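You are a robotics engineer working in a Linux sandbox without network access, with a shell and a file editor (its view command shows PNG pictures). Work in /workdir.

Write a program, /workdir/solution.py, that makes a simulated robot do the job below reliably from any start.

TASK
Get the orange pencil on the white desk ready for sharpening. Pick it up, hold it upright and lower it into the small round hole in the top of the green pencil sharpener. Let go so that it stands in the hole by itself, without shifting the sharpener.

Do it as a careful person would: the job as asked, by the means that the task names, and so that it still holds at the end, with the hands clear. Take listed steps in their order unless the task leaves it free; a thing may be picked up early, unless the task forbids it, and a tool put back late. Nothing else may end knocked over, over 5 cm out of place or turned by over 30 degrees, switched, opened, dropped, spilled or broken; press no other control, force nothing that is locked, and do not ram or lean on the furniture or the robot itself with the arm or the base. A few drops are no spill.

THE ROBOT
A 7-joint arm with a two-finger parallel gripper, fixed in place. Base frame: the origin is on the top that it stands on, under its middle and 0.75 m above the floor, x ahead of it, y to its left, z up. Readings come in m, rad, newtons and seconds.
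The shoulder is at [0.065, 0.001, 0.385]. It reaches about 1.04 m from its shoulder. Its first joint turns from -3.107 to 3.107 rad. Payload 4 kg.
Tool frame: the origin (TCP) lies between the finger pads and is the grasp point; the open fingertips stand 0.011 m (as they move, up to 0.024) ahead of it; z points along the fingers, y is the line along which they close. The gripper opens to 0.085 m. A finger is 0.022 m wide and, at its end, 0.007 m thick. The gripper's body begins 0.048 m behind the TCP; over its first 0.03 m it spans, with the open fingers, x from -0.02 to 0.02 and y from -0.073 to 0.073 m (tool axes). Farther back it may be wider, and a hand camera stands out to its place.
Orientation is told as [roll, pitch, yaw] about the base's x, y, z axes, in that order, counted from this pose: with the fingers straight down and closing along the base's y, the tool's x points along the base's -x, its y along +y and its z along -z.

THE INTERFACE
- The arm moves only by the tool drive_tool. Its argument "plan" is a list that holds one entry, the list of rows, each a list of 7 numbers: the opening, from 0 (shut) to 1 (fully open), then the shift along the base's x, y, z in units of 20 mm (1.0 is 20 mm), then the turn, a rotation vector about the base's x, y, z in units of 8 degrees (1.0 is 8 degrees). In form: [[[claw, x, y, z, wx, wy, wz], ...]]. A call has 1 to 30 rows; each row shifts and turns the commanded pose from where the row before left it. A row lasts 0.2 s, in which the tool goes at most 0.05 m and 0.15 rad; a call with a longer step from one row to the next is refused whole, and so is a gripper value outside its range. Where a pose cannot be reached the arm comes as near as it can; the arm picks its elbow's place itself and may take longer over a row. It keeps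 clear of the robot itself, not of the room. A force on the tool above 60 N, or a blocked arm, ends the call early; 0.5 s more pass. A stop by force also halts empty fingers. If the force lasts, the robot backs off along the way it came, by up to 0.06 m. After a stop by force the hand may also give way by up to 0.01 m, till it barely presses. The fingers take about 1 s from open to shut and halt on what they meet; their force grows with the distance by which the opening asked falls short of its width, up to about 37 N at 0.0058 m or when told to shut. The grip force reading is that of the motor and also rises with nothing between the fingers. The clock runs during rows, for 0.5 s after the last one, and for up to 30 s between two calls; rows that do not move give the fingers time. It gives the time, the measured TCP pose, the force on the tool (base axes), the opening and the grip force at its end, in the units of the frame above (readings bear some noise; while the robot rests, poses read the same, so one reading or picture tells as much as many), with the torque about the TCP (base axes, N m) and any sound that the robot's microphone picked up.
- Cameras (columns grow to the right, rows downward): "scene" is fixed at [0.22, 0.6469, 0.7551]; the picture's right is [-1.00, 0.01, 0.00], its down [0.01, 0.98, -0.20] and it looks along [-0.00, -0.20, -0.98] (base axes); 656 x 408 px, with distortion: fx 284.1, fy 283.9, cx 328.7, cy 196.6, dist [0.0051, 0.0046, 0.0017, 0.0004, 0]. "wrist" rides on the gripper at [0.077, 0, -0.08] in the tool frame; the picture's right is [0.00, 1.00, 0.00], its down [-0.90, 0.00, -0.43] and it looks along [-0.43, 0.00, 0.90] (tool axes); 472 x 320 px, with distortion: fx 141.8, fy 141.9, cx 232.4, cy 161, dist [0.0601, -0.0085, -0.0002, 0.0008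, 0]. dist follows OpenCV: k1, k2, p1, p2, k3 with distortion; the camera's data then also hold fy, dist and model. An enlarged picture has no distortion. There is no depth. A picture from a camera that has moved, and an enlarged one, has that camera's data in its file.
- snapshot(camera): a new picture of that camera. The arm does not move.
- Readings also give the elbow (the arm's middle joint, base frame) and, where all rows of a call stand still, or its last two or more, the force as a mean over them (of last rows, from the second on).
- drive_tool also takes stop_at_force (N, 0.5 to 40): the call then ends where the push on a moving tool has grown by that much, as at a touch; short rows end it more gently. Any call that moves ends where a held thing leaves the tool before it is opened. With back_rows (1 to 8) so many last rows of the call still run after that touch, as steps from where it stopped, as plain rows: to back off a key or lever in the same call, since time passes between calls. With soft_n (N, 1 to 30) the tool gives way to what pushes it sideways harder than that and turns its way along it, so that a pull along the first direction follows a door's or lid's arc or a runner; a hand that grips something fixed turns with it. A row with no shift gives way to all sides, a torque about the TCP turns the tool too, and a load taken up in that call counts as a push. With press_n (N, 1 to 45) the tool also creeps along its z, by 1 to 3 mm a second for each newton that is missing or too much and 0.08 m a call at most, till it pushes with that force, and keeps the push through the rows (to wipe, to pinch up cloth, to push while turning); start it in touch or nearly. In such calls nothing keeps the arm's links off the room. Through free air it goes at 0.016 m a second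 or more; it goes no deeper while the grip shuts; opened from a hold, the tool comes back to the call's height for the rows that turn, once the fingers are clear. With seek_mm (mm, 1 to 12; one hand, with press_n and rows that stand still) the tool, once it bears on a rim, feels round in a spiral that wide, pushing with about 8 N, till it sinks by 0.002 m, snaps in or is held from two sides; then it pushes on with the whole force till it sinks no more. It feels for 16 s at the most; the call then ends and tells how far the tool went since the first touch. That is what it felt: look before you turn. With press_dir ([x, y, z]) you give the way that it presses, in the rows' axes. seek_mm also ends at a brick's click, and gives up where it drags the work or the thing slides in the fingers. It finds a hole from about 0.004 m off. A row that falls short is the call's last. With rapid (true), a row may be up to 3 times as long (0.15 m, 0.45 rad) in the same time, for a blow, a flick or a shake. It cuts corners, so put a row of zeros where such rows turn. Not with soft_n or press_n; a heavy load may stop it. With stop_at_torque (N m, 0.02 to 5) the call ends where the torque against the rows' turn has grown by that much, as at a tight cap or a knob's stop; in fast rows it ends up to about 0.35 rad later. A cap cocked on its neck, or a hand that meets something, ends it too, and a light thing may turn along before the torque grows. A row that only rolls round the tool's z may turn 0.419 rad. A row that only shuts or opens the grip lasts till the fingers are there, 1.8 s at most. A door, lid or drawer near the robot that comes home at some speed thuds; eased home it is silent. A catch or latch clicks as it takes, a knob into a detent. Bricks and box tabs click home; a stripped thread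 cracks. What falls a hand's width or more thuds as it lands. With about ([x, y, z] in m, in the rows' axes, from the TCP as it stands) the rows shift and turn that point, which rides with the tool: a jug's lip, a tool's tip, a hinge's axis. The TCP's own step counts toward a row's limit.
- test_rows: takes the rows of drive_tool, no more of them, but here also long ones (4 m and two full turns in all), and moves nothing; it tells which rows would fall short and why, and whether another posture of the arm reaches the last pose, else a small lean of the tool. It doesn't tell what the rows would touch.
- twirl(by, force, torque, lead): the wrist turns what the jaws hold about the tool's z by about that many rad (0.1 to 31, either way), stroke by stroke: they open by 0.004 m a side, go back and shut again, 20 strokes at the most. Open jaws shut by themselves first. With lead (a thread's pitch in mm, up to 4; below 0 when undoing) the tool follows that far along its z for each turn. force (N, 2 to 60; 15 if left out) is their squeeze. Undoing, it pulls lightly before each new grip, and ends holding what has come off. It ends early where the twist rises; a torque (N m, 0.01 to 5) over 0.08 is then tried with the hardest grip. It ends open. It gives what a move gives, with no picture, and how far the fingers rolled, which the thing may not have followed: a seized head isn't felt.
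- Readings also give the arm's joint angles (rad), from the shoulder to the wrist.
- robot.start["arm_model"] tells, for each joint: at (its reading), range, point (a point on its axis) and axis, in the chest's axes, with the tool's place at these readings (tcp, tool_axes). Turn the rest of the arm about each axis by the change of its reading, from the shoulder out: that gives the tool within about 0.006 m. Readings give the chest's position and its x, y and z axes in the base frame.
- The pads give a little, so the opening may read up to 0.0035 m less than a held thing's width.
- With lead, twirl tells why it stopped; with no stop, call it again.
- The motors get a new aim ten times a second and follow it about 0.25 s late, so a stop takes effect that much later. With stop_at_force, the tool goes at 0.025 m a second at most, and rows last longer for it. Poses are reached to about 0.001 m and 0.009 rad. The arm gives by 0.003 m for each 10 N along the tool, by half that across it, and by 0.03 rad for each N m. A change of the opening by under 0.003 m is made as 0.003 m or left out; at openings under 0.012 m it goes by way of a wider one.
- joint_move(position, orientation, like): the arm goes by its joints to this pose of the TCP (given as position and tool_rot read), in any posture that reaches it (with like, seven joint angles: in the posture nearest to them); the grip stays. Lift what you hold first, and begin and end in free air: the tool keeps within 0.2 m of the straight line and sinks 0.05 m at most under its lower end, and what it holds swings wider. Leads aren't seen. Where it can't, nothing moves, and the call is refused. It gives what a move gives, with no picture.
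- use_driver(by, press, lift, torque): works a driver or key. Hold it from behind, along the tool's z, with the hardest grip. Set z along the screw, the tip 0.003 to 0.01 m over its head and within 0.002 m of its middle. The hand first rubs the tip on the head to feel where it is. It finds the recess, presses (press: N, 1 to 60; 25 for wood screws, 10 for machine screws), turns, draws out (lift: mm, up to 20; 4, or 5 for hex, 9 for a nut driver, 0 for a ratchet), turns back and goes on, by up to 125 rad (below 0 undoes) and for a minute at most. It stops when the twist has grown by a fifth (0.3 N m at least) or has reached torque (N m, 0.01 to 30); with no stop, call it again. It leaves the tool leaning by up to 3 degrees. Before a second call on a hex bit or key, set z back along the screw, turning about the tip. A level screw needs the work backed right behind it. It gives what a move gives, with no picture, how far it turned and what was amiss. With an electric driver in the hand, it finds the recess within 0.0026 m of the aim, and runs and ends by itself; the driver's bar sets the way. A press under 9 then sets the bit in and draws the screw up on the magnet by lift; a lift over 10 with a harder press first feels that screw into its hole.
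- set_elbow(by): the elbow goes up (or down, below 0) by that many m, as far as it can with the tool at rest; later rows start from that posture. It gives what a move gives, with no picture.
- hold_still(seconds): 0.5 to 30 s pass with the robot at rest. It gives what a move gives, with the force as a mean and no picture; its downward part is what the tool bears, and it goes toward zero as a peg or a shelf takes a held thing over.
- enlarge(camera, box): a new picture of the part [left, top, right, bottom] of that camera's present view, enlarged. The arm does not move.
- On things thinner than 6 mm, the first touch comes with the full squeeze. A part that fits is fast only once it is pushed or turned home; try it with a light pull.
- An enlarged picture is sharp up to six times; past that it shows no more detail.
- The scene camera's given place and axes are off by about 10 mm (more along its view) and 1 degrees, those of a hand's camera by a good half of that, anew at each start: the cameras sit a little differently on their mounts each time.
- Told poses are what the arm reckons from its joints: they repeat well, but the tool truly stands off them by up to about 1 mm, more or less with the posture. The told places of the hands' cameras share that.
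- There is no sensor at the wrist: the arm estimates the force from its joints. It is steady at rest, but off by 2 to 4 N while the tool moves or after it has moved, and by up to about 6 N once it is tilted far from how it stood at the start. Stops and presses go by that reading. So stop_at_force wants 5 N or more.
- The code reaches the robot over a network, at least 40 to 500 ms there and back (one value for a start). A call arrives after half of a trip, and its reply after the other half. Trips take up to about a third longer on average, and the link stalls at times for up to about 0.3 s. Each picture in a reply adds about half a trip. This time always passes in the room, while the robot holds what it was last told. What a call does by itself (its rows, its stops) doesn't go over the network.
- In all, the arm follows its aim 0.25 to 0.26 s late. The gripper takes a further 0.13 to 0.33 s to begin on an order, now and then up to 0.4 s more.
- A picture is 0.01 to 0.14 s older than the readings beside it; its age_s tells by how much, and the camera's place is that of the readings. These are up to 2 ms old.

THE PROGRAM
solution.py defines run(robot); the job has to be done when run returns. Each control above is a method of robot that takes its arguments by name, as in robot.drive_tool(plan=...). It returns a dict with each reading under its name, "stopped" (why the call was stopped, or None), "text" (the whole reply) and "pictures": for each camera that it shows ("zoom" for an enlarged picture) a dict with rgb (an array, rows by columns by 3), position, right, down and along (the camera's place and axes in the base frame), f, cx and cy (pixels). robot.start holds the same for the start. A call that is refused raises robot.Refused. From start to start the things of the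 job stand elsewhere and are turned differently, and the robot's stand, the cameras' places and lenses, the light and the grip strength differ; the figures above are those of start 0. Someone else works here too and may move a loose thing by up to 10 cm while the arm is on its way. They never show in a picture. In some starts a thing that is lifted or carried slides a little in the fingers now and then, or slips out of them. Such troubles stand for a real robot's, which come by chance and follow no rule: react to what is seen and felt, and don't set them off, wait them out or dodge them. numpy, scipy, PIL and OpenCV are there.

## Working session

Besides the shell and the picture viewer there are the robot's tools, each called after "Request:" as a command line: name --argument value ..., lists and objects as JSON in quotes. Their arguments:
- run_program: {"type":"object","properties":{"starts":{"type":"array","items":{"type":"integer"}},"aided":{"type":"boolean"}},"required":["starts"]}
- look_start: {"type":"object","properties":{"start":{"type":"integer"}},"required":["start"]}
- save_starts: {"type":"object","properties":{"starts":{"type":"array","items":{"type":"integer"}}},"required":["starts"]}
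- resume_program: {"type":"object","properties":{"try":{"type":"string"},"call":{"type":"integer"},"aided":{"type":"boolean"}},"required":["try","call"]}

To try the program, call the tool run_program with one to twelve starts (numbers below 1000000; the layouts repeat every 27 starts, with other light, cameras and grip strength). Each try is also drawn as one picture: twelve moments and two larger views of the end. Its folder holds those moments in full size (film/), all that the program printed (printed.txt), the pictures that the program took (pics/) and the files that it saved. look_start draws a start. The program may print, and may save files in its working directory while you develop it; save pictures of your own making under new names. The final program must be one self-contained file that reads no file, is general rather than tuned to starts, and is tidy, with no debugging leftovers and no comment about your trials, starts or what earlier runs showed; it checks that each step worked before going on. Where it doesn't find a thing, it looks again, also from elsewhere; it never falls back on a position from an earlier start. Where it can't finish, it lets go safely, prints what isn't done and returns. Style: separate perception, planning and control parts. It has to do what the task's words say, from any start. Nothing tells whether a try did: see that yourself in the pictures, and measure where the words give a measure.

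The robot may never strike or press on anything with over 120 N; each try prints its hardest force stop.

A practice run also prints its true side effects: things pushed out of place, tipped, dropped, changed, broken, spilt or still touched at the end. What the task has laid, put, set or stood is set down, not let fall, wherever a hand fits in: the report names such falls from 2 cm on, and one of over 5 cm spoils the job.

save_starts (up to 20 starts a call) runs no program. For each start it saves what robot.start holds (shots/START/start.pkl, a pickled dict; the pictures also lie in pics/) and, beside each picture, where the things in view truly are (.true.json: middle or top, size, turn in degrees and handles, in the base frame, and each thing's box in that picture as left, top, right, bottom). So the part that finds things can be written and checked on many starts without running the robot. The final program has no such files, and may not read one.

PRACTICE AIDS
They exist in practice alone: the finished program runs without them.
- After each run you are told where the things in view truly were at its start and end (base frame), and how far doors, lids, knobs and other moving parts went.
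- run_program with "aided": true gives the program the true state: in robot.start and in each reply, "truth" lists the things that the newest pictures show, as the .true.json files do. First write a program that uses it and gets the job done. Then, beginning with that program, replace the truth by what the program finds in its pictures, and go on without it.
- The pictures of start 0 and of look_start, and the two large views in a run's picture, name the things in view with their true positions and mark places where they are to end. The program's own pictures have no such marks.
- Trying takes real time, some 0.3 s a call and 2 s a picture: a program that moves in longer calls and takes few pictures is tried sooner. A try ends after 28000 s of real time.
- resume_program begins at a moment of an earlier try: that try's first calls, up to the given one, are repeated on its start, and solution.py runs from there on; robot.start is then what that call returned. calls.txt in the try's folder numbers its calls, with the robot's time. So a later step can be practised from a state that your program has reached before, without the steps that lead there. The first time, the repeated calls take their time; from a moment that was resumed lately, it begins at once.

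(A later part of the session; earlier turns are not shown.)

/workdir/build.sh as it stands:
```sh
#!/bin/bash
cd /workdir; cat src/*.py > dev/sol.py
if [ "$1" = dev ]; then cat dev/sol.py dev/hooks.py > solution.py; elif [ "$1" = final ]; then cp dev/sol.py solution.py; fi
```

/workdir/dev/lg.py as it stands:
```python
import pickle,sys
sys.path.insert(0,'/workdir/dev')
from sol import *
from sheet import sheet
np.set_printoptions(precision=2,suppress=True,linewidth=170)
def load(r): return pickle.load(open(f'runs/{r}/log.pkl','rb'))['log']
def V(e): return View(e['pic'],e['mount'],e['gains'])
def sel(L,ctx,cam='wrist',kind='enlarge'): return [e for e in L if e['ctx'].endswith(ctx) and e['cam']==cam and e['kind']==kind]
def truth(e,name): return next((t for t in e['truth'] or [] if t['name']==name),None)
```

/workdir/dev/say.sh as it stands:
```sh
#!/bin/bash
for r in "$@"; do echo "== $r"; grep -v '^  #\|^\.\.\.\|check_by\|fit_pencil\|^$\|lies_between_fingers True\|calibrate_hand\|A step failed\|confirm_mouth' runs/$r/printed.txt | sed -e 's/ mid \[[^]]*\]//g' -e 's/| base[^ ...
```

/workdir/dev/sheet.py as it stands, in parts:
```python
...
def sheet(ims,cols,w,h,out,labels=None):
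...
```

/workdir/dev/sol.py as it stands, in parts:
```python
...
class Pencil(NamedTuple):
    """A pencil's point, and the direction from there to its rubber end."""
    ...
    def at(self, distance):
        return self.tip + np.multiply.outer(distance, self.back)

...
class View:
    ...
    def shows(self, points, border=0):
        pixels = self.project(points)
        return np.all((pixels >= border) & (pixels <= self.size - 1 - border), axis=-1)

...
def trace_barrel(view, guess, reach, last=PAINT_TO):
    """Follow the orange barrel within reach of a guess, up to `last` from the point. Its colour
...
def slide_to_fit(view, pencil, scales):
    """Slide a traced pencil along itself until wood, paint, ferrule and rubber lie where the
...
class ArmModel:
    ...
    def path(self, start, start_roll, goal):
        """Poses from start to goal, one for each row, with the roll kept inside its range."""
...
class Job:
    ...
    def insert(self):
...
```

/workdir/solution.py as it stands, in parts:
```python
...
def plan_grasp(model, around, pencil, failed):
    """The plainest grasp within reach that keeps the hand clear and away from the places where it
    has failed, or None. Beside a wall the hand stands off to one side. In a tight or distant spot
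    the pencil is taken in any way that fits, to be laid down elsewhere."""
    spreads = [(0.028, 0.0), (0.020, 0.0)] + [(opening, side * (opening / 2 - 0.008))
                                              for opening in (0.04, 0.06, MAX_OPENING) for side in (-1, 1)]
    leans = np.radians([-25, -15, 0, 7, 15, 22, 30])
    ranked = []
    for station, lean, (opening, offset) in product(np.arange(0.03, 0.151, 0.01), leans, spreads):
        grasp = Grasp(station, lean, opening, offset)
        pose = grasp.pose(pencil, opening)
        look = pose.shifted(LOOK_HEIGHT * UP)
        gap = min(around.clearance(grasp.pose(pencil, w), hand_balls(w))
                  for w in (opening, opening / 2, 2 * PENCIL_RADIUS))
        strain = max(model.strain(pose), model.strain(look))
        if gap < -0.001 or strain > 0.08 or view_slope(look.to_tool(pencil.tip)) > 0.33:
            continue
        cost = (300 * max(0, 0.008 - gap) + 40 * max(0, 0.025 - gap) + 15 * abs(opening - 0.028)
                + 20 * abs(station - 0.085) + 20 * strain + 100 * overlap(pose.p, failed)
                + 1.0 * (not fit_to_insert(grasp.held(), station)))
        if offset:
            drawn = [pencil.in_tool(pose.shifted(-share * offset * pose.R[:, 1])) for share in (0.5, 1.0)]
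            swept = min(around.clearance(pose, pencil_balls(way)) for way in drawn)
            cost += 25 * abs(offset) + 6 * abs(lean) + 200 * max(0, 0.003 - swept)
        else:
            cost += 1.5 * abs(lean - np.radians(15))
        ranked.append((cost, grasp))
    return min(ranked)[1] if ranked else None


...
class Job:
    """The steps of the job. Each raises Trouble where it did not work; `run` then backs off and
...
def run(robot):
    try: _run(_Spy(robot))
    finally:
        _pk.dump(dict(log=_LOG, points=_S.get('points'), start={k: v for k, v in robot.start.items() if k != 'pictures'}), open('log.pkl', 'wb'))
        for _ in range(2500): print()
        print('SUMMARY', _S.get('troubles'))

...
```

Request:
resume_program --try "020_start132" --call 64

```text
start 132: the program ran to its end; ended at 255 s after 167 calls; force stops 0; side effects: none; picture: runs/023_start132/film.png
truly, at the start (base frame, m): pencil middle [0.368, 0.653, 0.004], turned -29.0 degrees; sharpener hole top [0.23, 0.371, 0.085], turned 45.0 degrees; sharpener crank middle [0.188, 0.33, 0.122], turned to 0.0 degrees (shut 0.0, open 360.0); pencil sharpener middle [0.23, 0.371, 0.063], turned -135.0 degrees; banded card bundle middle [0.56, 0.465, 0.025], turned -143.0 degrees; banded card bundle middle [0.536, 0.497, 0.025], turned -143.0 degrees; card tray middle [0.537, 0.495, 0.025], turned -143.0 degrees; banded card bundle middle [0.512, 0.529, 0.025], turned -143.0 degrees; shavings drawer middle [0.204, 0.397, 0.028], slid to 0.0 (shut 0.0, open 0.052); banded card bundle middle [0.488, 0.561, 0.025], turned -143.0 degrees
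truly, at the end (base frame, m): pencil middle [0.233, 0.367, 0.171], turned 131.0 degrees; sharpener hole top [0.23, 0.371, 0.085], turned 45.0 degrees; sharpener crank middle [0.188, 0.33, 0.122], turned to 0.0 degrees (shut 0.0, open 360.0); pencil sharpener middle [0.23, 0.371, 0.063], turned -135.0 degrees; shavings drawer middle [0.204, 0.397, 0.028], slid to 0.0 (shut 0.0, open 0.052); banded card bundle middle [0.536, 0.497, 0.025], turned -143.0 degrees; banded card bundle middle [0.56, 0.465, 0.025], turned -143.0 degrees; banded card bundle middle [0.512, 0.529, 0.025], turned -143.0 degrees; card tray middle [0.537, 0.495, 0.025], turned -143.0 degrees; banded card bundle middle [0.488, 0.561, 0.025], turned -143.0 degrees; eraser middle [0.318, 0.601, 0.006], turned -115.0 degrees
truly, parts that move: sharpener crank turns from 0 (shut) to 360 (open) degrees: 0 at the start, 0 to 0 on the way, 0 at the end; shavings drawer slides from 0 (shut) to 52 (open) mm: 0 at the start, 0 to 0 on the way, 0 at the end















































































































































































































































































































































































































































































































































































































































































































































































































































































































































































































































































































































































































































































































































































































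







































































































































































































































































































































































































































































































































































































































































































































































































































































































































































































































































































































































SUMMARY None
```

```bash
cd /workdir; dev/say.sh 023_start132 | cut -c1-230
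```

```text
== 023_start132
* find_pencil tip [429.6 662.9   3.7] back [-877.8  479.1    0. ]
* plan_grasp None
* plan_rake p [305.6 714.6  14.6] z [ -38.   339.9 -939.7] y [993.8 111.   -0. ] w 0.085 gap 0.0130
* find_pencil tip [419.7 641.7   3.7] back [-932.2  362.     0. ]
* plan_grasp st 0.130 lean 0 w 0.040 off 0.012 gap 0.0250
* plan_grasp st 0.130 lean 0 w 0.040 off 0.012 gap 0.0250
* approach tip [419.  641.2   3.7] back [-931.6  363.4    0. ]
* pick held tip [129.7  -0.   21.1] back [-1000.     0.    -0.] | tip-mouth [184.6 257.9 -93.5] 
* lay_down 
* find_pencil tip [205.8 568.9   3.7] back [ 912.9 -408.3    0. ]
* plan_grasp st 0.090 lean 15 w 0.020 off 0.000 gap 0.0189
* plan_grasp st 0.090 lean 15 w 0.020 off 0.000 gap 0.0189
* approach tip [207.2 568.5   3.7] back [ 912.2 -409.7    0. ]
* pick held tip [79.3 -1.5 45.1] back [-965.8   15.9 -259. ] | tip-mouth [-24.9 197.  -92.1] 
* plan_side az-45 -64 scene az-45 98
* measure_hold held tip [78.9 -0.3 43.5] back [-967.3    2.7 -253.6] | tip-mouth [ 0.3 -1.2 31.6] 
* measure_hold held tip [78.2 -0.  44.3] back [-966.5    0.6 -256.7] | tip-mouth [-0.3  0.7 20. ] 
* stands_in_hole True
The pencil stands in the sharpener.
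SUMMARY None
```

View /workdir/runs/023_start132/film.png

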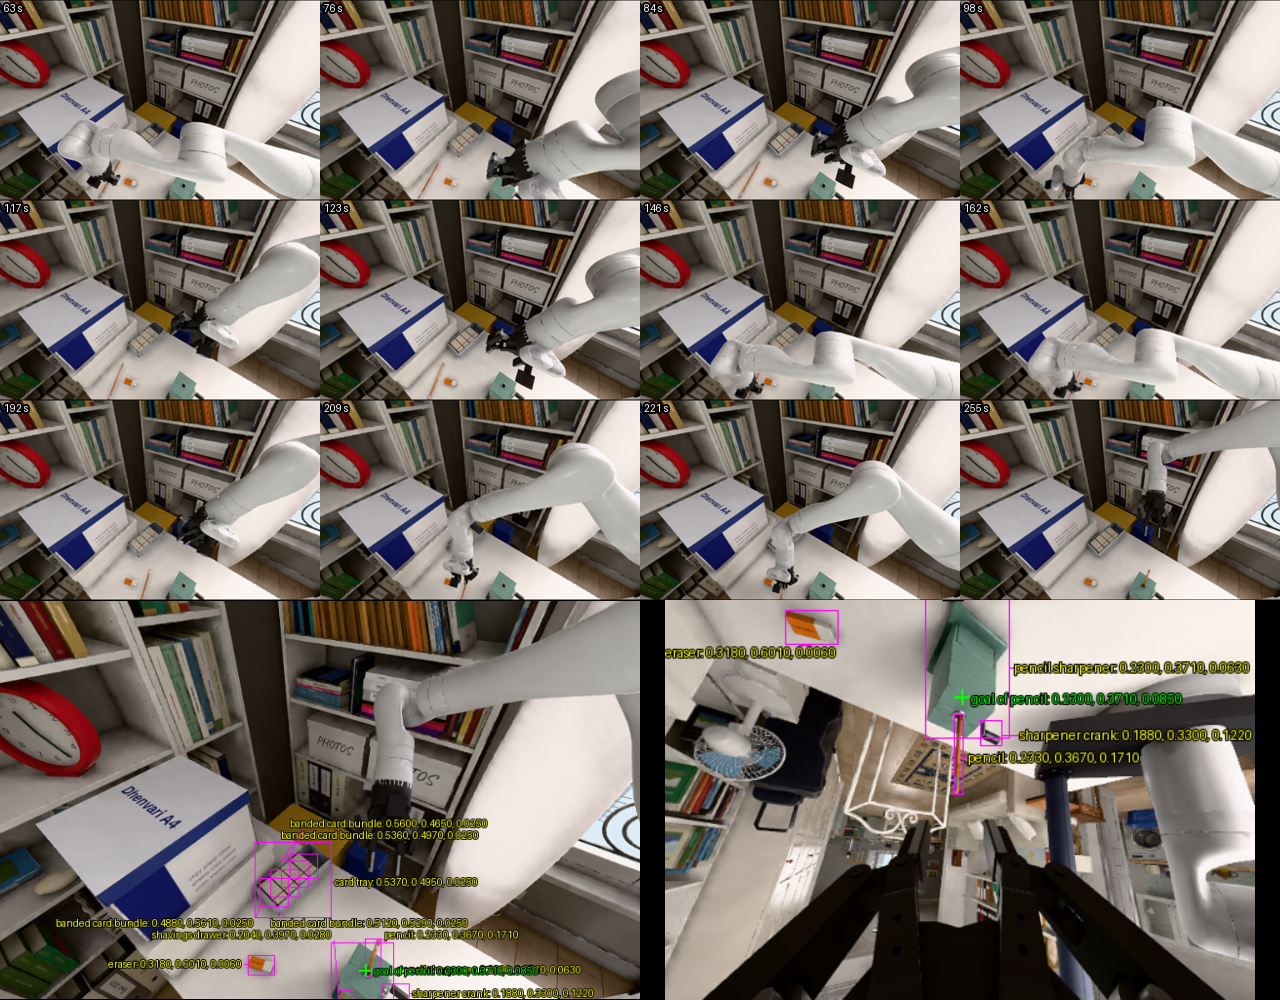

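```bash
cd /workdir; ./build.sh dev; python - <<'E'
s=open('solution.py').read()
old="    leans = np.radians([-25, -15, 0, 7, 15, 22, 30])\n"
assert old in s
s=s.replace(old,"    leans = np.radians([-25, -15, 0, 7, 15, 22, 30] if _S.get('laid') else [-25] if around.mouth[0] * 1000 // 1 % 2 else [-15])\n")
s+='''
_ld = Job.lay_down
def _ld2(s):
    _S['laid'] = True; _ld(s)
Job.lay_down = _ld2
'''
s=s.replace("for _ in range(2500): print()","for _ in range(1500): print()")
open('solution.py','w').write(s)
E
python -m py_compile solution.py
```

```text
(no output)
```

Request:
run_program --starts '[18,15,3,16]' --aided true

```text
start 18: the program ran to its end; ended at 162 s after 153 calls; force stops 0; side effects: none; picture: runs/024_start18/film.png
truly, at the start (base frame, m): pencil middle [0.31, 0.665, 0.004], turned -112.0 degrees; sharpener hole top [0.265, 0.336, 0.085], turned 45.0 degrees; sharpener crank middle [0.223, 0.294, 0.122], turned to 0.0 degrees (shut 0.0, open 360.0); pencil sharpener middle [0.265, 0.336, 0.063], turned -135.0 degrees; shavings drawer middle [0.239, 0.362, 0.028], slid to 0.0 (shut 0.0, open 0.052); eraser middle [0.353, 0.566, 0.006], turned -115.0 degrees
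truly, at the end (base frame, m): pencil middle [0.27, 0.336, 0.171], turned 175.0 degrees; sharpener hole top [0.265, 0.336, 0.085], turned 45.0 degrees; sharpener crank middle [0.223, 0.294, 0.122], turned to 0.0 degrees (shut 0.0, open 360.0); pencil sharpener middle [0.265, 0.336, 0.063], turned -135.0 degrees; shavings drawer middle [0.239, 0.362, 0.028], slid to 0.0 (shut 0.0, open 0.052); eraser middle [0.353, 0.566, 0.006], turned -115.0 degrees
truly, parts that move: sharpener crank turns from 0 (shut) to 360 (open) degrees: 0 at the start, 0 to 0 on the way, 0 at the end; shavings drawer slides from 0 (shut) to 52 (open) mm: 0 at the start, 0 to 0 on the way, 0 at the end
37, 0.23, 1.46, 0.76, 1.63, 0.37] model [1.45, 1.77, 0.25]  
  #147 ['back_off'] rows 1 t 152.8 p [247.2 345.9 170.1] F [-2.3, -1.8, 0.5] w 0.0200/0 q [1.86, 1.37, 0.23, 1.46, 0.76, 1.63, 0.38] model [1.45, 1.77, 0.25]  
  #148 ['back_off'] rows 1 t 154.0 p [247.1 345.9 170. ] F [-2.3, -1.8, 0.5] w 0.0380/0 q [1.86, 1.37, 0.23, 1.46, 0.76, 1.63, 0.37] model [1.45, 1.77, 0.25]  
  #149 ['back_off'] rows 7 t 156.1 p [204.1 371.8 180.5] F [-1.2, -3.9, -1.1] w 0.0380/0 q [1.88, 1.37, 0.15, 1.34, 0.76, 1.78, 0.4] model [1.33, 1.86, 0.32]  
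  #150 ['back_off'] rows 11 t 158.9 p [204.7 372.1 317. ] F [-1.8, -2.8, -2.4] w 0.0380/0 q [1.88, 1.08, 0.15, 1.48, 0.83, 1.87, 0.52] model [1.46, 1.96, 0.45]  
  #151 ['stands_in_hole'] rows 7 t 161.0 p [155.6 393.3 332.2] F [-0.3, -1.0, 0.3] w 0.0380/0 q [1.78, 0.67, 0.04, 1.49, 0.56, 1.61, 0.47] model [1.48, 1.63, 0.44]  
* stands_in_hole TrueTRUE [0.27, 0.336, 0.171] yaw 175.0 tilt 87 z [0.085, 0.257]
The pencil stands in the sharpener.




























































































































































































































































































































































































































































































































































































































































































































































































































































































































































































































































































































































































































































































































































































































































































































































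SUMMARY None

start 15: the program ran to its end; ended at 551 s after 579 calls; force stops 0; side effects: none; picture: runs/024_start15/film.png
truly, at the start (base frame, m): pencil middle [0.298, 0.699, 0.004], turned -45.0 degrees; sharpener hole top [0.23, 0.371, 0.085], turned 45.0 degrees; sharpener crank middle [0.188, 0.33, 0.122], turned to 0.0 degrees (shut 0.0, open 360.0)
truly, at the end (base frame, m): pencil middle [0.298, 0.699, 0.004], turned -45.0 degrees; eraser middle [0.318, 0.601, 0.006], turned -115.0 degrees; studded box lid middle [0.56, 0.786, 0.142], turned -135.0 degrees; paper carton middle [0.548, 0.789, 0.258], turned -135.0 degrees; studded box middle [0.56, 0.786, 0.078], turned -135.0 degrees; shavings drawer middle [0.204, 0.397, 0.028], slid to 0.0 (shut 0.0, open 0.052); pencil sharpener middle [0.23, 0.371, 0.063], turned -135.0 degrees; paper carton lid middle [0.548, 0.789, 0.342], turned -135.0 degrees; sharpener crank middle [0.188, 0.33, 0.122], turned to 0.0 degrees (shut 0.0, open 360.0)
truly, parts that move: sharpener crank turns from 0 (shut) to 360 (open) degrees: 0 at the start, 0 to 0 on the way, 0 at the end; shavings drawer slides from 0 (shut) to 52 (open) mm: 0 at the start, 0 to 0 on the way, 0 at the end
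rows 1 t 547.0 p [307.1 688.2 126.8] F [-0.9, -0.2, 2.1] w 0.0400/0 q [1.05, 1.23, 0.01, 0.73, -0.49, 1.12, -1.62] model [0.75, 1.1, -1.63]  
* TROUBLE in ['pick', 'approach'] the pencil is no longer under the hand
A step failed: the pencil is no longer under the hand.
  #578 ['back_off'] rows 2 t 550.9 p [307.3 688.3 129.7] F [-1.2, 0.3, 0.1] w 0.0400/0 q [1.05, 1.22, 0.02, 0.73, -0.49, 1.12, -1.63] model [0.74, 1.11, -1.64]  
Not done: the pencil is not standing in the sharpener.




























































































































































































































































































































































































































































































































































































































































































































































































































































































































































































































































































































































































































































































































































































































































































































































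SUMMARY ['the pencil is no longer under the hand', 'the pencil is no longer under the hand', 'the pencil is no longer under the hand', 'the pencil is no longer under the hand', 'the pencil is no longer under the hand', 'the pencil is no longer under the hand', 'the pencil is no longer under the hand', 'the pencil is no longer under the hand', 'the pencil is no longer under the hand', 'the pencil is no longer under the hand', 'the pencil is no longer under the hand', 'the pencil is no longer under the hand']

start 3: the program ran to its end; ended at 305 s after 275 calls; force stops 0; side effects: none; picture: runs/024_start3/film.png
truly, at the start (base frame, m): pencil middle [0.44, 0.609, 0.004], turned -130.0 degrees; sharpener hole top [0.265, 0.407, 0.085], turned 45.0 degrees; sharpener crank middle [0.223, 0.365, 0.122], turned to 0.0 degrees (shut 0.0, open 360.0); pencil sharpener middle [0.265, 0.407, 0.063], turned -135.0 degrees; shavings drawer middle [0.239, 0.432, 0.028], slid to 0.0 (shut 0.0, open 0.052); banded card bundle middle [0.596, 0.5, 0.025], turned -143.0 degrees; banded card bundle middle [0.571, 0.532, 0.025], turned -143.0 degrees; card tray middle [0.573, 0.53, 0.025], turned -143.0 degrees; banded card bundle middle [0.547, 0.564, 0.025], turned -143.0 degrees; banded card bundle middle [0.523, 0.596, 0.025], turned -143.0 degrees; paper floor lamp middle [0.516, -0.12, 0.105], turned -45.0 degrees
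truly, at the end (base frame, m): pencil middle [0.266, 0.4, 0.171], turned 101.0 degrees; sharpener hole top [0.265, 0.407, 0.085], turned 45.0 degrees; sharpener crank middle [0.223, 0.365, 0.122], turned to -0.0 degrees (shut 0.0, open 360.0); pencil sharpener middle [0.265, 0.407, 0.063], turned -135.0 degrees; shavings drawer middle [0.239, 0.432, 0.028], slid to 0.0 (shut 0.0, open 0.052); banded card bundle middle [0.596, 0.5, 0.025], turned -143.0 degrees; banded card bundle middle [0.571, 0.532, 0.025], turned -143.0 degrees; banded card bundle middle [0.547, 0.564, 0.025], turned -143.0 degrees; card tray middle [0.573, 0.53, 0.025], turned -143.0 degrees; banded card bundle middle [0.523, 0.596, 0.025], turned -143.0 degrees; eraser middle [0.353, 0.636, 0.006], turned -115.0 degrees
truly, parts that move: sharpener crank turns from 0 (shut) to 360 (open) degrees: 0 at the start, 0 to 0 on the way, -0 at the end; shavings drawer slides from 0 (shut) to 52 (open) mm: 0 at the start, 0 to 0 on the way, 0 at the end
] w 0.0200/0 q [0.46, 1.0, -0.04, 1.66, -0.92, 1.29, -0.45] model [1.66, 1.31, -0.43]  
  #270 ['back_off'] rows 1 t 298.3 p [283.7 392.  183.1] F [1.2, -0.2, -0.1] w 0.0440/0 q [0.46, 1.0, -0.04, 1.66, -0.92, 1.29, -0.45] model [1.66, 1.31, -0.43]  
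  #271 ['back_off'] rows 7 t 300.4 p [324.4 362.6 192.8] F [-0.8, 1.9, 0.0] w 0.0440/0 q [0.39, 1.01, -0.01, 1.57, -0.85, 1.39, -0.47] model [1.57, 1.39, -0.47]  
  #272 ['back_off'] rows 10 t 303.2 p [324.6 362.5 316.9] F [-1.0, 1.0, -0.8] w 0.0440/0 q [0.39, 0.78, -0.0, 1.55, -0.84, 1.56, -0.65] model [1.55, 1.56, -0.66]  
  #273 ['stands_in_hole'] rows 3 t 304.6 p [361.8 330.9 332.5] F [-1.2, 0.9, -0.9] w 0.0440/0 q [0.41, 0.68, 0.04, 1.47, -0.69, 1.55, -0.64] model [1.47, 1.53, -0.67]  
* stands_in_hole TrueTRUE [0.266, 0.4, 0.171] yaw 101.0 tilt 95 z [0.085, 0.257]
The pencil stands in the sharpener.




























































































































































































































































































































































































































































































































































































































































































































































































































































































































































































































































































































































































































































































































































































































































































































































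SUMMARY ['the pencil is no longer under the hand', 'stopped in row 8: the force on the tool chang', "the pencil's point does not show"]

start 16: the program ran to its end; ended at 192 s after 206 calls; force stops 0; side effects: none; picture: runs/024_start16/film.png
truly, at the start (base frame, m): pencil middle [0.356, 0.661, 0.004], turned -48.0 degrees; sharpener hole top [0.23, 0.371, 0.085], turned 45.0 degrees; sharpener crank middle [0.188, 0.33, 0.122], turned to 0.0 degrees (shut 0.0, open 360.0); pencil sharpener middle [0.23, 0.371, 0.063], turned -135.0 degrees; banded card bundle middle [0.56, 0.465, 0.025], turned -143.0 degrees; banded card bundle middle [0.536, 0.497, 0.025], turned -143.0 degrees; card tray middle [0.537, 0.495, 0.025], turned -143.0 degrees; banded card bundle middle [0.512, 0.529, 0.025], turned -143.0 degrees; shavings drawer middle [0.204, 0.397, 0.028], slid to 0.0 (shut 0.0, open 0.052); banded card bundle middle [0.488, 0.561, 0.025], turned -143.0 degrees
truly, at the end (base frame, m): pencil middle [0.232, 0.376, 0.171], turned -127.0 degrees; sharpener hole top [0.23, 0.371, 0.085], turned 45.0 degrees; sharpener crank middle [0.188, 0.33, 0.122], turned to -0.0 degrees (shut 0.0, open 360.0); pencil sharpener middle [0.23, 0.371, 0.063], turned -135.0 degrees; shavings drawer middle [0.204, 0.397, 0.028], slid to 0.0 (shut 0.0, open 0.052); banded card bundle middle [0.56, 0.465, 0.025], turned -143.0 degrees; banded card bundle middle [0.536, 0.497, 0.025], turned -143.0 degrees; banded card bundle middle [0.512, 0.529, 0.025], turned -143.0 degrees; card tray middle [0.537, 0.495, 0.025], turned -143.0 degrees; banded card bundle middle [0.488, 0.561, 0.025], turned -143.0 degrees; eraser middle [0.318, 0.601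, 0.006], turned -115.0 degrees
truly, parts that move: sharpener crank turns from 0 (shut) to 360 (open) degrees: 0 at the start, 0 to 0 on the way, -0 at the end; shavings drawer slides from 0 (shut) to 52 (open) mm: 0 at the start, 0 to 0 on the way, 0 at the end
00 ['back_off'] rows 1 t 184.2 p [250.1 364.1 173.2] F [-0.2, -0.6, -0.9] w 0.0200/0 q [0.48, 1.23, -0.05, 1.43, -0.78, 1.62, -0.39] model [1.43, 1.65, -0.36]  
  #201 ['back_off'] rows 1 t 185.3 p [250.1 364.1 173.1] F [-0.2, -0.7, -1.0] w 0.0392/0 q [0.48, 1.23, -0.05, 1.43, -0.78, 1.62, -0.39] model [1.43, 1.65, -0.36]  
  #202 ['back_off'] rows 7 t 187.3 p [298.  347.6 182.7] F [-0.8, -1.6, 0.4] w 0.0392/0 q [0.42, 1.25, -0.04, 1.29, -0.74, 1.74, -0.44] model [1.3, 1.75, -0.42]  
  #203 ['back_off'] rows 10 t 189.8 p [297.7 347.9 317.4] F [0.6, -2.6, -0.9] w 0.0392/0 q [0.42, 1.0, -0.05, 1.35, -0.78, 1.87, -0.58] model [1.36, 1.89, -0.56]  
  #204 ['stands_in_hole'] rows 5 t 191.5 p [344.9 325.8 333.6] F [0.8, -0.9, -1.0] w 0.0392/0 q [0.48, 0.74, 0.03, 1.33, -0.58, 1.71, -0.54] model [1.34, 1.69, -0.56]  
* stands_in_hole TrueTRUE [0.232, 0.376, 0.171] yaw -127.0 tilt 94 z [0.085, 0.257]
The pencil stands in the sharpener.







































































































































































































































































































































































































































































































































































































































































































































































































































































































































































































































































































































































































































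




















































































































































































































































































































SUMMARY ['stopped in row 7: the force on the tool chang']
```

```bash
cd /workdir; dev/say.sh 024_start18 024_start3 024_start16 | cut -c1-230;  dev/say.sh 024_start15 | cut -c1-230 | head -24; grep -n -B6 "TROUBLE" runs/024_start16/printed.txt | cut -c1-250;  grep -n -B6 "TROUBLE.*stopped" runs/024_start3/printed.txt | cut -c1-250
```

```text
== 024_start18
* calibrate mount [  2.9  -3.8 -14.9  -4.1  -6.8  -2.5] mouth [265.7 336.4 125. ]
* find_pencil tip [280.2 589.6   3.7] back [374.4 927.3  -0. ]TRUE [0.31, 0.665, 0.004] yaw -112.0 tilt 0 z [0.0, 0.008]
* plan_grasp st 0.080 lean -25 w 0.028 off 0.000 gap 0.0433
* plan_grasp st 0.080 lean -25 w 0.028 off 0.000 gap 0.0433
* approach tip [281.3 588.1   3.7] back [375.8 926.7  -0. ]TRUE [0.31, 0.665, 0.004] yaw -112.0 tilt 0 z [0.0, 0.008]
* pick held tip [ 84.1  -1.5 -14.4] back [-905.5   17.8  424.1] | tip-mouth [ 16.1 249.  -90.8] TRUE [0.311, 0.665, 0.034] yaw -112.0 tilt 1 z [0.03, 0.038]
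* lay_down 
* find_pencil tip [283.4 520.4   3.7] back [ 643.3 -765.6   -0. ]TRUE [0.338, 0.454, 0.004] yaw 130.0 tilt 0 z [0.0, 0.008]
* plan_grasp st 0.080 lean 0 w 0.040 off 0.012 gap 0.0270
* plan_grasp st 0.080 lean 0 w 0.040 off 0.012 gap 0.0270
* approach tip [284.5 518.8   3.7] back [ 644.5 -764.6   -0. ]TRUE [0.338, 0.454, 0.004] yaw 130.0 tilt 0 z [0.0, 0.008]
* pick held tip [82.6  0.3 21.7] back [-1000.    -4.     0.] | tip-mouth [ 26.6 191.8 -91.7] TRUE [0.347, 0.462, 0.034] yaw 130.0 tilt 2 z [0.03, 0.038]
* plan_side az-45 104 scene az-45 8
* measure_hold held tip [82.7  0.1 21.3] back [-1000.     -1.5    -5.8] | tip-mouth [-1.5 -0.2 29.9] TRUE [0.264, 0.336, 0.241] yaw -135.0 tilt 90 z [0.155, 0.327]
* measure_hold held tip [82.4  0.2 21.4] back [-1000.     -2.7    -6. ] | tip-mouth [-0.1  0.3 19.7] TRUE [0.265, 0.336, 0.231] yaw 128.0 tilt 89 z [0.145, 0.317]
* stands_in_hole TrueTRUE [0.27, 0.336, 0.171] yaw 175.0 tilt 87 z [0.085, 0.257]
The pencil stands in the sharpener.
SUMMARY None
== 024_start3
* calibrate mount [-1.  -5.5  9.1 13.  -7.8  1.3] mouth [264.3 407.1 125.8]
* find_pencil tip [385.3 546.4   3.7] back [645.3 763.9   0. ]TRUE [0.44, 0.609, 0.004] yaw -130.0 tilt 0 z [0.0, 0.008]
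* plan_grasp st 0.050 lean -15 w 0.028 off 0.000 gap 0.0259
* plan_grasp st 0.050 lean -15 w 0.028 off 0.000 gap 0.0259
* lies_between_fingers False
* plan_grasp st 0.050 lean -15 w 0.028 off 0.000 gap 0.0246
* TROUBLE in ['pick', 'approach'] the pencil is no longer under the hand
* find_pencil tip [326.8 507.3   3.7] back [649.8 760.1   0. ]TRUE [0.382, 0.569, 0.004] yaw -131.0 tilt 0 z [0.0, 0.008]
* plan_grasp st 0.080 lean -15 w 0.028 off 0.000 gap 0.0151
* plan_grasp st 0.080 lean -15 w 0.028 off 0.000 gap 0.0151
* approach tip [327.6 506.6   3.7] back [651. 759.   0.]TRUE [0.382, 0.569, 0.004] yaw -131.0 tilt 0 z [0.0, 0.008]
* pick held tip [90.6  1.8 -1.1] back [-965.1  -22.   260.8] | tip-mouth [ 59.4  97.8 -91.8] TRUE [0.381, 0.569, 0.034] yaw -131.0 tilt 24 z [0.029, 0.039]
* lay_down 
* find_pencil tip [284.5 555.9   3.7] back [ 994.3 -106.2   -0. ]TRUE [0.369, 0.546, 0.004] yaw 174.0 tilt 18 z [-0.001, 0.009]
* plan_grasp st 0.080 lean 15 w 0.028 off 0.000 gap 0.0277
* plan_grasp st 0.080 lean 15 w 0.028 off 0.000 gap 0.0277
* approach tip [285.  555.8   3.7] back [ 994.2 -107.8   -0. ]TRUE [0.369, 0.546, 0.004] yaw 174.0 tilt 18 z [-0.001, 0.009]
* pick held tip [71.1  0.9 42.9] back [-965.3  -10.5 -261. ] | tip-mouth [ 16.8 149.  -92.4] TRUE [0.368, 0.546, 0.034] yaw 174.0 tilt 20 z [0.029, 0.039]
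* plan_side az-45 109 scene az-45 55
* measure_hold held tip [71.4 -0.2 41.4] back [-963.2    0.8 -268.7] | tip-mouth [-1.3 -0.4 29.6] TRUE [0.264, 0.407, 0.241] yaw -152.0 tilt 90 z [0.155, 0.327]
* measure_hold held tip [71.4 -0.1 42. ] back [-963.3    0.3 -268.4] | tip-mouth [ 0.3  0.1 19.9] TRUE [0.265, 0.407, 0.232] yaw 119.0 tilt 90 z [0.145, 0.318]
* TROUBLE in ['insert'] stopped in row 8: the force on the tool changed by as much as was asked; the commanded pose now lies on the row's line, as far along as the tool got
* TROUBLE in ['insert', 'measure_hold'] the pencil's point does not show
* lay_down 
* find_pencil tip [391.1 451.5   3.7] back [-696.1  718.    -0. ]TRUE [0.333, 0.511, 0.004] yaw -46.0 tilt 18 z [-0.001, 0.009]
* plan_grasp st 0.090 lean 30 w 0.028 off 0.000 gap 0.0250
* plan_grasp st 0.090 lean 30 w 0.028 off 0.000 gap 0.0250
* approach tip [390.8 451.9   3.7] back [-697.2  716.9   -0. ]TRUE [0.333, 0.511, 0.004] yaw -46.0 tilt 18 z [-0.001, 0.009]
* pick held tip [70.7  0.8 67.8] back [-864.3   -8.3 -503. ] | tip-mouth [128.   41.5 -91.7] TRUE [0.332, 0.512, 0.034] yaw -46.0 tilt 19 z [0.029, 0.039]
* plan_side az-45 -81 scene az-45 55
* measure_hold held tip [70.8  0.5 69.2] back [-865.6   -4.4 -500.8] | tip-mouth [-1.3  1.3 28.8] TRUE [0.264, 0.407, 0.241] yaw 79.0 tilt 90 z [0.155, 0.327]
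* measure_hold held tip [70.5  0.9 68.6] back [-869.7   -8.4 -493.4] | tip-mouth [-0.  -1.4 20.4] TRUE [0.265, 0.405, 0.232] yaw -145.0 tilt 90 z [0.146, 0.318]
* measure_hold held tip [70.5  0.9 68.7] back [-869.8   -8.7 -493.2] | tip-mouth [ 0.7  0.4 20.4] TRUE [0.266, 0.406, 0.232] yaw 138.0 tilt 90 z [0.146, 0.318]
* stands_in_hole TrueTRUE [0.266, 0.4, 0.171] yaw 101.0 tilt 95 z [0.085, 0.257]
The pencil stands in the sharpener.
SUMMARY ['the pencil is no longer under the hand', 'stopped in row 8: the force on the tool chang', "the pencil's point does not show"]
== 024_start16
* calibrate mount [  1.5   0.3 -12.   -8.6  -4.2   4.1] mouth [230.2 371.1 125.2]
* find_pencil tip [412.1 597.3   3.7] back [-664.8  747.     0. ]TRUE [0.356, 0.661, 0.004] yaw -48.0 tilt 0 z [0.0, 0.008]
* plan_grasp st 0.090 lean -15 w 0.028 off 0.000 gap 0.0110
* plan_grasp st 0.090 lean -15 w 0.028 off 0.000 gap 0.0110
* approach tip [413.5 597.8   3.7] back [-668.3  743.9   -0. ]TRUE [0.356, 0.661, 0.004] yaw -48.0 tilt 0 z [0.0, 0.008]
* pick held tip [98.1 -2.1 -2.2] back [-965.6   22.9  259. ] | tip-mouth [185.2 226.4 -92.5] TRUE [0.357, 0.661, 0.033] yaw -47.0 tilt 13 z [0.029, 0.038]
* lay_down 
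* find_pencil tip [404.7 482.    3.7] back [-998.5   53.9   -0. ]TRUE [0.319, 0.486, 0.004] yaw -3.0 tilt 18 z [-0.001, 0.009]
* plan_grasp st 0.080 lean 15 w 0.028 off 0.000 gap 0.0220
* plan_grasp st 0.080 lean 15 w 0.028 off 0.000 gap 0.0220
* lies_between_fingers False
* plan_grasp st 0.080 lean 15 w 0.028 off 0.000 gap 0.0220
* plan_grasp st 0.090 lean 15 w 0.028 off 0.000 gap 0.0321
* plan_grasp st 0.090 lean 15 w 0.028 off 0.000 gap 0.0202
* approach tip [344.2 555.2   3.7] back [-998.2   60.2   -0. ]TRUE [0.259, 0.561, 0.004] yaw -3.0 tilt 72 z [-0.001, 0.009]
* pick held tip [77.8  0.7 44.1] back [-966.1   -7.4 -258. ] | tip-mouth [114.7 183.3 -92. ] TRUE [0.258, 0.56, 0.033] yaw -3.0 tilt 72 z [0.029, 0.038]
* plan_side az-45 -64 scene az-45 97
* measure_hold held tip [77.1 -0.  42.8] back [-966.    -0.4 -258.7] | tip-mouth [ 0.9  0.1 31.6] TRUE [0.23, 0.371, 0.243] yaw 76.0 tilt 89 z [0.157, 0.329]
* measure_hold held tip [77.3 -0.2 42.2] back [-967.1    1.2 -254.3] | tip-mouth [ 1.7  0.1 19.4] TRUE [0.23, 0.371, 0.231] yaw 76.0 tilt 89 z [0.145, 0.317]
* measure_hold held tip [77.2  0.5 40.4] back [-972.6   -4.8 -232.3] | tip-mouth [ 1.4 -0.9 20.1] TRUE [0.229, 0.372, 0.231] yaw 166.0 tilt 90 z [0.145, 0.317]
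* measure_hold held tip [77.2  0.4 40.3] back [-972.3   -4.3 -233.6] | tip-mouth [-0.  -0.3 20.7] TRUE [0.229, 0.371, 0.231] yaw 137.0 tilt 90 z [0.145, 0.317]
* TROUBLE in ['insert'] stopped in row 7: the force on the tool changed by as much as was asked; the commanded pose now lies on the row's line, as far along as the tool got
* measure_hold held tip [77.4  0.1 40.1] back [-971.7   -1.8 -236. ] | tip-mouth [  0.4  -0.3 107.6] TRUE [0.229, 0.371, 0.318] yaw 131.0 tilt 90 z [0.232, 0.404]
* plan_side az-45 -64 scene az-45 99
* measure_hold held tip [77.4 -0.1 41.1] back [-970.7    1.4 -240.4] | tip-mouth [-0.7  0.9 30. ] TRUE [0.228, 0.372, 0.241] yaw 115.0 tilt 90 z [0.155, 0.327]
* measure_hold held tip [77.  -0.2 40.9] back [-970.2    2.2 -242.5] | tip-mouth [-0.1  0.1 20. ] TRUE [0.229, 0.371, 0.231] yaw 139.0 tilt 90 z [0.145, 0.317]
* stands_in_hole TrueTRUE [0.232, 0.376, 0.171] yaw -127.0 tilt 94 z [0.085, 0.257]
The pencil stands in the sharpener.
SUMMARY ['stopped in row 7: the force on the tool chang']
== 024_start15
* calibrate mount [ 2.1  4.   8.   0.3 -6.9 -5.3] mouth [229.6 370.1 125.6]
* find_pencil tip [357.4 638.9   3.7] back [-712.5  701.7   -0. ]TRUE [0.298, 0.699, 0.004] yaw -45.0 tilt 0 z [0.0, 0.008]
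* plan_grasp st 0.080 lean -25 w 0.028 off 0.000 gap 0.0129
* plan_grasp st 0.080 lean -25 w 0.028 off 0.000 gap 0.0129
* TROUBLE in ['pick', 'approach'] the pencil is no longer under the hand
* find_pencil tip [357.2 639.2   3.7] back [-712.5  701.7    0. ]TRUE [0.298, 0.699, 0.004] yaw -45.0 tilt 0 z [0.0, 0.008]
* plan_grasp st 0.080 lean -25 w 0.028 off 0.000 gap 0.0191
* plan_grasp st 0.080 lean -25 w 0.028 off 0.000 gap 0.0191
* TROUBLE in ['pick', 'approach'] the pencil is no longer under the hand
* find_pencil tip [357.6 638.3   3.7] back [-712.5  701.7    0. ]TRUE [0.298, 0.699, 0.004] yaw -45.0 tilt 0 z [0.0, 0.008]
* plan_grasp st 0.080 lean -25 w 0.028 off 0.000 gap 0.0132
* plan_grasp st 0.080 lean -25 w 0.028 off 0.000 gap 0.0132
* TROUBLE in ['pick', 'approach'] the pencil is no longer under the hand
* find_pencil tip [357.7 639.    3.7] back [-712.5  701.7    0. ]TRUE [0.298, 0.699, 0.004] yaw -45.0 tilt 0 z [0.0, 0.008]
* plan_grasp st 0.080 lean -25 w 0.028 off 0.000 gap 0.0112
* plan_grasp st 0.080 lean -25 w 0.028 off 0.000 gap 0.0112
* TROUBLE in ['pick', 'approach'] the pencil is no longer under the hand
* find_pencil tip [357.2 639.2   3.7] back [-712.5  701.7    0. ]TRUE [0.298, 0.699, 0.004] yaw -45.0 tilt 0 z [0.0, 0.008]
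* plan_grasp st 0.080 lean -25 w 0.028 off 0.000 gap 0.0112
* plan_grasp st 0.080 lean -25 w 0.028 off 0.000 gap 0.0112
* TROUBLE in ['pick', 'approach'] the pencil is no longer under the hand
* find_pencil tip [357.7 639.    3.7] back [-712.5  701.7    0. ]TRUE [0.298, 0.699, 0.004] yaw -45.0 tilt 0 z [0.0, 0.008]
* plan_grasp st 0.080 lean -25 w 0.028 off 0.000 gap 0.0082
111-* measure_hold held tip [77.2  0.5 40.4] mid [-6.5  0.1 20.4] back [-972.6   -4.8 -232.3] | base tip [231.7 370.  145. ] mid [230.1 371.6 231. ] back [-19.3  18.3 999.6] | tip-mouth [ 1.4 -0.9 20.1] TRUE [0.229, 0.372, 0.231] yaw 166.0 tilt 90 z 
112-  #172 ['line_up'] rows 2 t 161.0 p [250.4 363.6 230.1] F [-0.4, -1.0, -1.3] w 0.0078/40 q [0.47, 1.12, -0.07, 1.47, -0.79, 1.68, -0.43] model [1.47, 1.71, -0.4]  
113-* fit_pencil traces [89, 121]
114-* measure_hold held tip [77.2  0.4 40.3] mid [-6.4  0.  20.2] back [-972.3   -4.3 -233.6] | base tip [230.3 370.7 145.7] mid [230.4 370.5 231.7] back [   1.4   -2.3 1000. ] | tip-mouth [-0.  -0.3 20.7] TRUE [0.229, 0.371, 0.231] yaw 137.0 tilt 90
115-  #176 ['insert'] rows 14 t 164.7 p [249.9 363.9 204.9] F [0.5, -1.9, 0.6] w 0.0078/40 q [0.48, 1.17, -0.05, 1.44, -0.79, 1.67, -0.41] model [1.45, 1.69, -0.38]  
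116-  #177 ['insert'] rows 8 t 166.8 p [250.5 363.5 196.6] F [-0.8, -2.5, 1.5] w 0.0078/40 q [0.48, 1.19, -0.05, 1.44, -0.79, 1.66, -0.4] model [1.45, 1.68, -0.37] stopped in row 7: the force on the tool changed by as much as was asked; the commanded
117:* TROUBLE in ['insert'] stopped in row 7: the force on the tool changed by as much as was asked; the commanded pose now lies on the row's line, as far along as the tool got
104-* fit_pencil traces [84, 121]
105-* measure_hold held tip [71.4 -0.2 41.4] mid [-11.4  -0.1  18.3] back [-963.2    0.8 -268.7] | base tip [262.6 407.2 154.6] mid [262.6 408.2 240.6] back [ -0.2  12.1 999.9] | tip-mouth [-1.3 -0.4 29.6] TRUE [0.264, 0.407, 0.241] yaw -152.0 tilt 9
106-  #175 ['line_up'] rows 3 t 177.6 p [244.7 417.2 224.8] F [-0.4, -0.2, -1.0] w 0.0064/28 q [1.72, 1.12, 0.0, 1.42, 0.92, 1.66, 0.48] model [1.4, 1.67, 0.49]  
107-* fit_pencil traces [84, 125]
108-* measure_hold held tip [71.4 -0.1 42. ] mid [-11.5  -0.1  18.9] back [-963.3    0.3 -268.4] | base tip [264.2 407.7 144.9] mid [263.7 407.7 230.9] back [  -5.3    0.4 1000. ] | tip-mouth [ 0.3  0.1 19.9] TRUE [0.265, 0.407, 0.232] yaw 119.0 tilt
109-  #179 ['insert'] rows 13 t 180.8 p [244.9 416.9 215.6] F [-0.5, 1.4, -0.7] w 0.0064/28 q [1.72, 1.14, 0.0, 1.42, 0.92, 1.65, 0.48] model [1.4, 1.66, 0.49] stopped in row 8: the force on the tool changed by as much as was asked; the commanded pos
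110:* TROUBLE in ['insert'] stopped in row 8: the force on the tool changed by as much as was asked; the commanded pose now lies on the row's line, as far along as the tool got
```

```bash
cd /workdir; cat dev/sheet.py; python - <<'E'
import sys; sys.path.insert(0,'dev')
from lg import *
L=load('024_start15')
E=[e for e in L if 'approach' in e['ctx']]
for e in E[:12]: print(e['n'],e['ctx'],e['cam'],e['kind'],e['pic']['rgb'].shape)
E
```

```text
import pickle,sys,numpy as np,cv2
from PIL import Image
def sheet(ims,cols,w,h,out,labels=None):
    rows=(len(ims)+cols-1)//cols
    S=np.zeros((rows*h,cols*w,3),np.uint8)
    for i,im in enumerate(ims):
        s=min(w/im.shape[1],h/im.shape[0])
        r=cv2.resize(im,None,fx=s,fy=s,interpolation=cv2.INTER_CUBIC if s>1 else cv2.INTER_AREA)[:h,:w].copy()
        if labels: cv2.putText(r,str(labels[i]),(4,20),0,0.7,(255,0,255),2)
        S[(i//cols)*h:(i//cols)*h+r.shape[0],(i%cols)*w:(i%cols)*w+r.shape[1]]=r
    Image.fromarray(S).save(out)
if __name__=='__main__':
    for k,rg in enumerate([range(0,9),range(9,18),range(18,27)]):
        ds=[pickle.load(open(f'shots/{i}/start.pkl','rb')) for i in rg]
        sheet([d['pictures']['scene']['rgb'] for d in ds],3,656,420,f'dev/scene{k}.png',list(rg))
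        sheet([d['pictures']['wrist']['rgb'] for d in ds],3,500,340,f'dev/wrist{k}.png',list(rg))
        for i,d in zip(rg,ds):
            s=d['pictures']['scene'];w=d['pictures']['wrist']
            print(i,d['position'],d['tool_rot'],s['position'],s['f'],s['rgb'].shape,s['dist'],w['f'],w['rgb'].shape,np.round(w['position']-d['position'],4),w['along'],w['dist'],w['model'],d['chest position'])
62 pick/approach wrist snapshot (320, 472, 3)
63 pick/approach/trace_pencil wrist enlarge (319, 472, 3)
64 pick/approach/search_pencil wrist snapshot (320, 472, 3)
65 pick/approach/search_pencil/trace_pencil wrist enlarge (319, 472, 3)
66 pick/approach/search_pencil/trace_pencil wrist enlarge (319, 472, 3)
67 pick/approach/search_pencil/trace_pencil wrist enlarge (319, 472, 3)
68 pick/approach/search_pencil scene snapshot (408, 656, 3)
69 pick/approach/search_pencil/trace_pencil scene enlarge (412, 656, 3)
70 pick/approach/search_pencil/trace_pencil scene enlarge (412, 656, 3)
71 pick/approach/search_pencil/trace_pencil scene enlarge (412, 656, 3)
110 pick/approach wrist snapshot (320, 472, 3)
111 pick/approach/trace_pencil wrist enlarge (319, 472, 3)
```

```bash
cd /workdir; python - <<'E'
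import sys; sys.path.insert(0,'dev')
from lg import *
L=load('024_start15')
E=[e for e in L if 'approach' in e['ctx']]
L3=load('024_start3'); E3=[e for e in L3 if 'measure_hold' in e['ctx'] and e['cam']=='wrist' and e['kind']=='enlarge']
print([e['n'] for e in E3])
sheet([e['pic']['rgb'] for e in (E[0],E[1],E[6],E[7],E3[1],E3[2])],2,640,420,'dev/o.png')
e=E[1]; v=V(e); t=truth(E[0],'pencil'); c=np.array(t['centre']); c[2]=.0037; a=np.radians(t['yaw']); b=-np.array([np.cos(a),np.sin(a),0]); pen=Pencil(c-.084*b,b)
tr=trace_barrel(v,pen,.02); print(tr and tr.pencil)
for way in (tr.pencil,Pencil(tr.pencil.at(.172),-tr.pencil.back)):
    m,p,s=slide_to_fit(v,way,np.arange(.86,1.2,.01)); print(round(m,4),p,s,v.shows(p.at(np.array([0,s*.172]))))
E
sed -n 105,125p runs/024_start3/printed.txt | cut -c1-200
```

```text
[173, 177, 182, 256, 260, 264]
Pencil(tip=array([0.36, 0.64, 0.  ]), back=array([-0.71,  0.7 , -0.  ]))
0.0281 Pencil(tip=array([0.36, 0.64, 0.  ]), back=array([-0.71,  0.7 , -0.  ])) 1.0300000000000002 [False  True]
0.034 Pencil(tip=array([0.25, 0.75, 0.  ]), back=array([ 0.71, -0.7 ,  0.  ])) 1.04 [ True False]
* measure_hold held tip [71.4 -0.2 41.4] mid [-11.4  -0.1  18.3] back [-963.2    0.8 -268.7] | base tip [262.6 407.2 154.6] mid [262.6 408.2 240.6] back [ -0.2  12.1 999.9] | tip-mouth [-1.3 -0.4 29.6
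  #175 ['line_up'] rows 3 t 177.6 p [244.7 417.2 224.8] F [-0.4, -0.2, -1.0] w 0.0064/28 q [1.72, 1.12, 0.0, 1.42, 0.92, 1.66, 0.48] model [1.4, 1.67, 0.49]  
* fit_pencil traces [84, 125]
* measure_hold held tip [71.4 -0.1 42. ] mid [-11.5  -0.1  18.9] back [-963.3    0.3 -268.4] | base tip [264.2 407.7 144.9] mid [263.7 407.7 230.9] back [  -5.3    0.4 1000. ] | tip-mouth [ 0.3  0.1 1
  #179 ['insert'] rows 13 t 180.8 p [244.9 416.9 215.6] F [-0.5, 1.4, -0.7] w 0.0064/28 q [1.72, 1.14, 0.0, 1.42, 0.92, 1.65, 0.48] model [1.4, 1.66, 0.49] stopped in row 8: the force on the tool chan
* TROUBLE in ['insert'] stopped in row 8: the force on the tool changed by as much as was asked; the commanded pose now lies on the row's line, as far along as the tool got
A step failed: stopped in row 8: the force on the tool changed by as much as was asked; the commanded pose now lies on the row's line, as far along as the tool got.
  #180 ['back_off'] rows 8 t 183.0 p [244.9 417.2 317. ] F [0.6, 2.0, -3.0] w 0.0064/27 q [1.72, 0.95, -0.0, 1.45, 0.94, 1.75, 0.61] model [1.42, 1.76, 0.62]  
* TROUBLE in ['insert', 'measure_hold'] the pencil's point does not show
A step failed: the pencil's point does not show.
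  #183 ['back_off'] rows 2 t 184.7 p [244.9 417.2 317. ] F [0.6, 2.1, -2.8] w 0.0064/28 q [1.72, 0.95, -0.0, 1.45, 0.94, 1.75, 0.61] model [1.42, 1.76, 0.62]  
  #184 ['lay_down'] rows 10 t 187.5 p [272.  457.9 275.7] F [-1.3, 1.7, -0.8] w 0.0064/28 q [1.66, 0.92, 0.12, 1.32, 0.74, 1.51, -0.19] model [1.3, 1.57, -0.24]  
  #185 ['lay_down'] rows 9 t 190.0 p [296.1 494.  238.6] F [-0.2, 0.7, -0.9] w 0.0064/28 q [1.57, 0.93, 0.23, 1.21, 0.47, 1.35, -0.89] model [1.18, 1.42, -0.99]  
  #186 ['lay_down'] rows 9 t 192.5 p [320.  529.3 202.3] F [-0.8, 0.0, -2.1] w 0.0064/27 q [1.47, 0.98, 0.34, 1.07, 0.13, 1.27, -1.58] model [1.04, 1.33, -1.75]  
  #187 ['lay_down'] rows -1 t 194.2 p [319.8 528.3 203.1] F [-1.1, 0.0, -1.9] w 0.0064/28 q [1.32, 0.96, 0.01, 1.07, 0.4, 1.3, -1.74] model [1.05, 1.32, -1.75]  
  #188 ['lay_down'] rows 9 t 196.7 p [301.9 543.2  76.9] F [-0.9, -1.4, -1.8] w 0.0064/27 q [1.29, 1.12, 0.04, 1.1, 0.22, 1.05, -2.19] model [1.08, 1.07, -2.22]  
  #189 ['lay_down'] rows 17 t 200.8 p [301.7 543.5  29.1] F [-1.9, -0.8, 1.1] w 0.0064/27 q [1.3, 1.21, 0.06, 1.08, 0.22, 0.99, -2.21] model [1.06, 1.01, -2.25]  
  #190 ['back_off'] rows 1 t 202.1 p [301.8 542.9  28.4] F [-2.3, -0.9, -0.1] w 0.0200/0 q [1.29, 1.2, 0.05, 1.09, 0.21, 0.98, -2.2] model [1.07, 1.0, -2.24]  
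  #191 ['back_off'] rows 8 t 204.4 p [301.6 542.6 130.4] F [-0.6, 0.1, -2.5] w 0.0200/0 q [1.29, 1.04, 0.05, 1.1, 0.2, 1.14, -2.15] model [1.08, 1.15, -2.19]  
* lay_down 
  #192 ['survey'] rows 9 t 206.9 p [273.9 508.6 196.5] F [-1.0, 1.3, -1.6] w 0.0200/0 q [1.15, 0.77, -0.21, 1.46, 0.43, 0.94, -1.38] model [1.45, 0.91, -1.25]  
```

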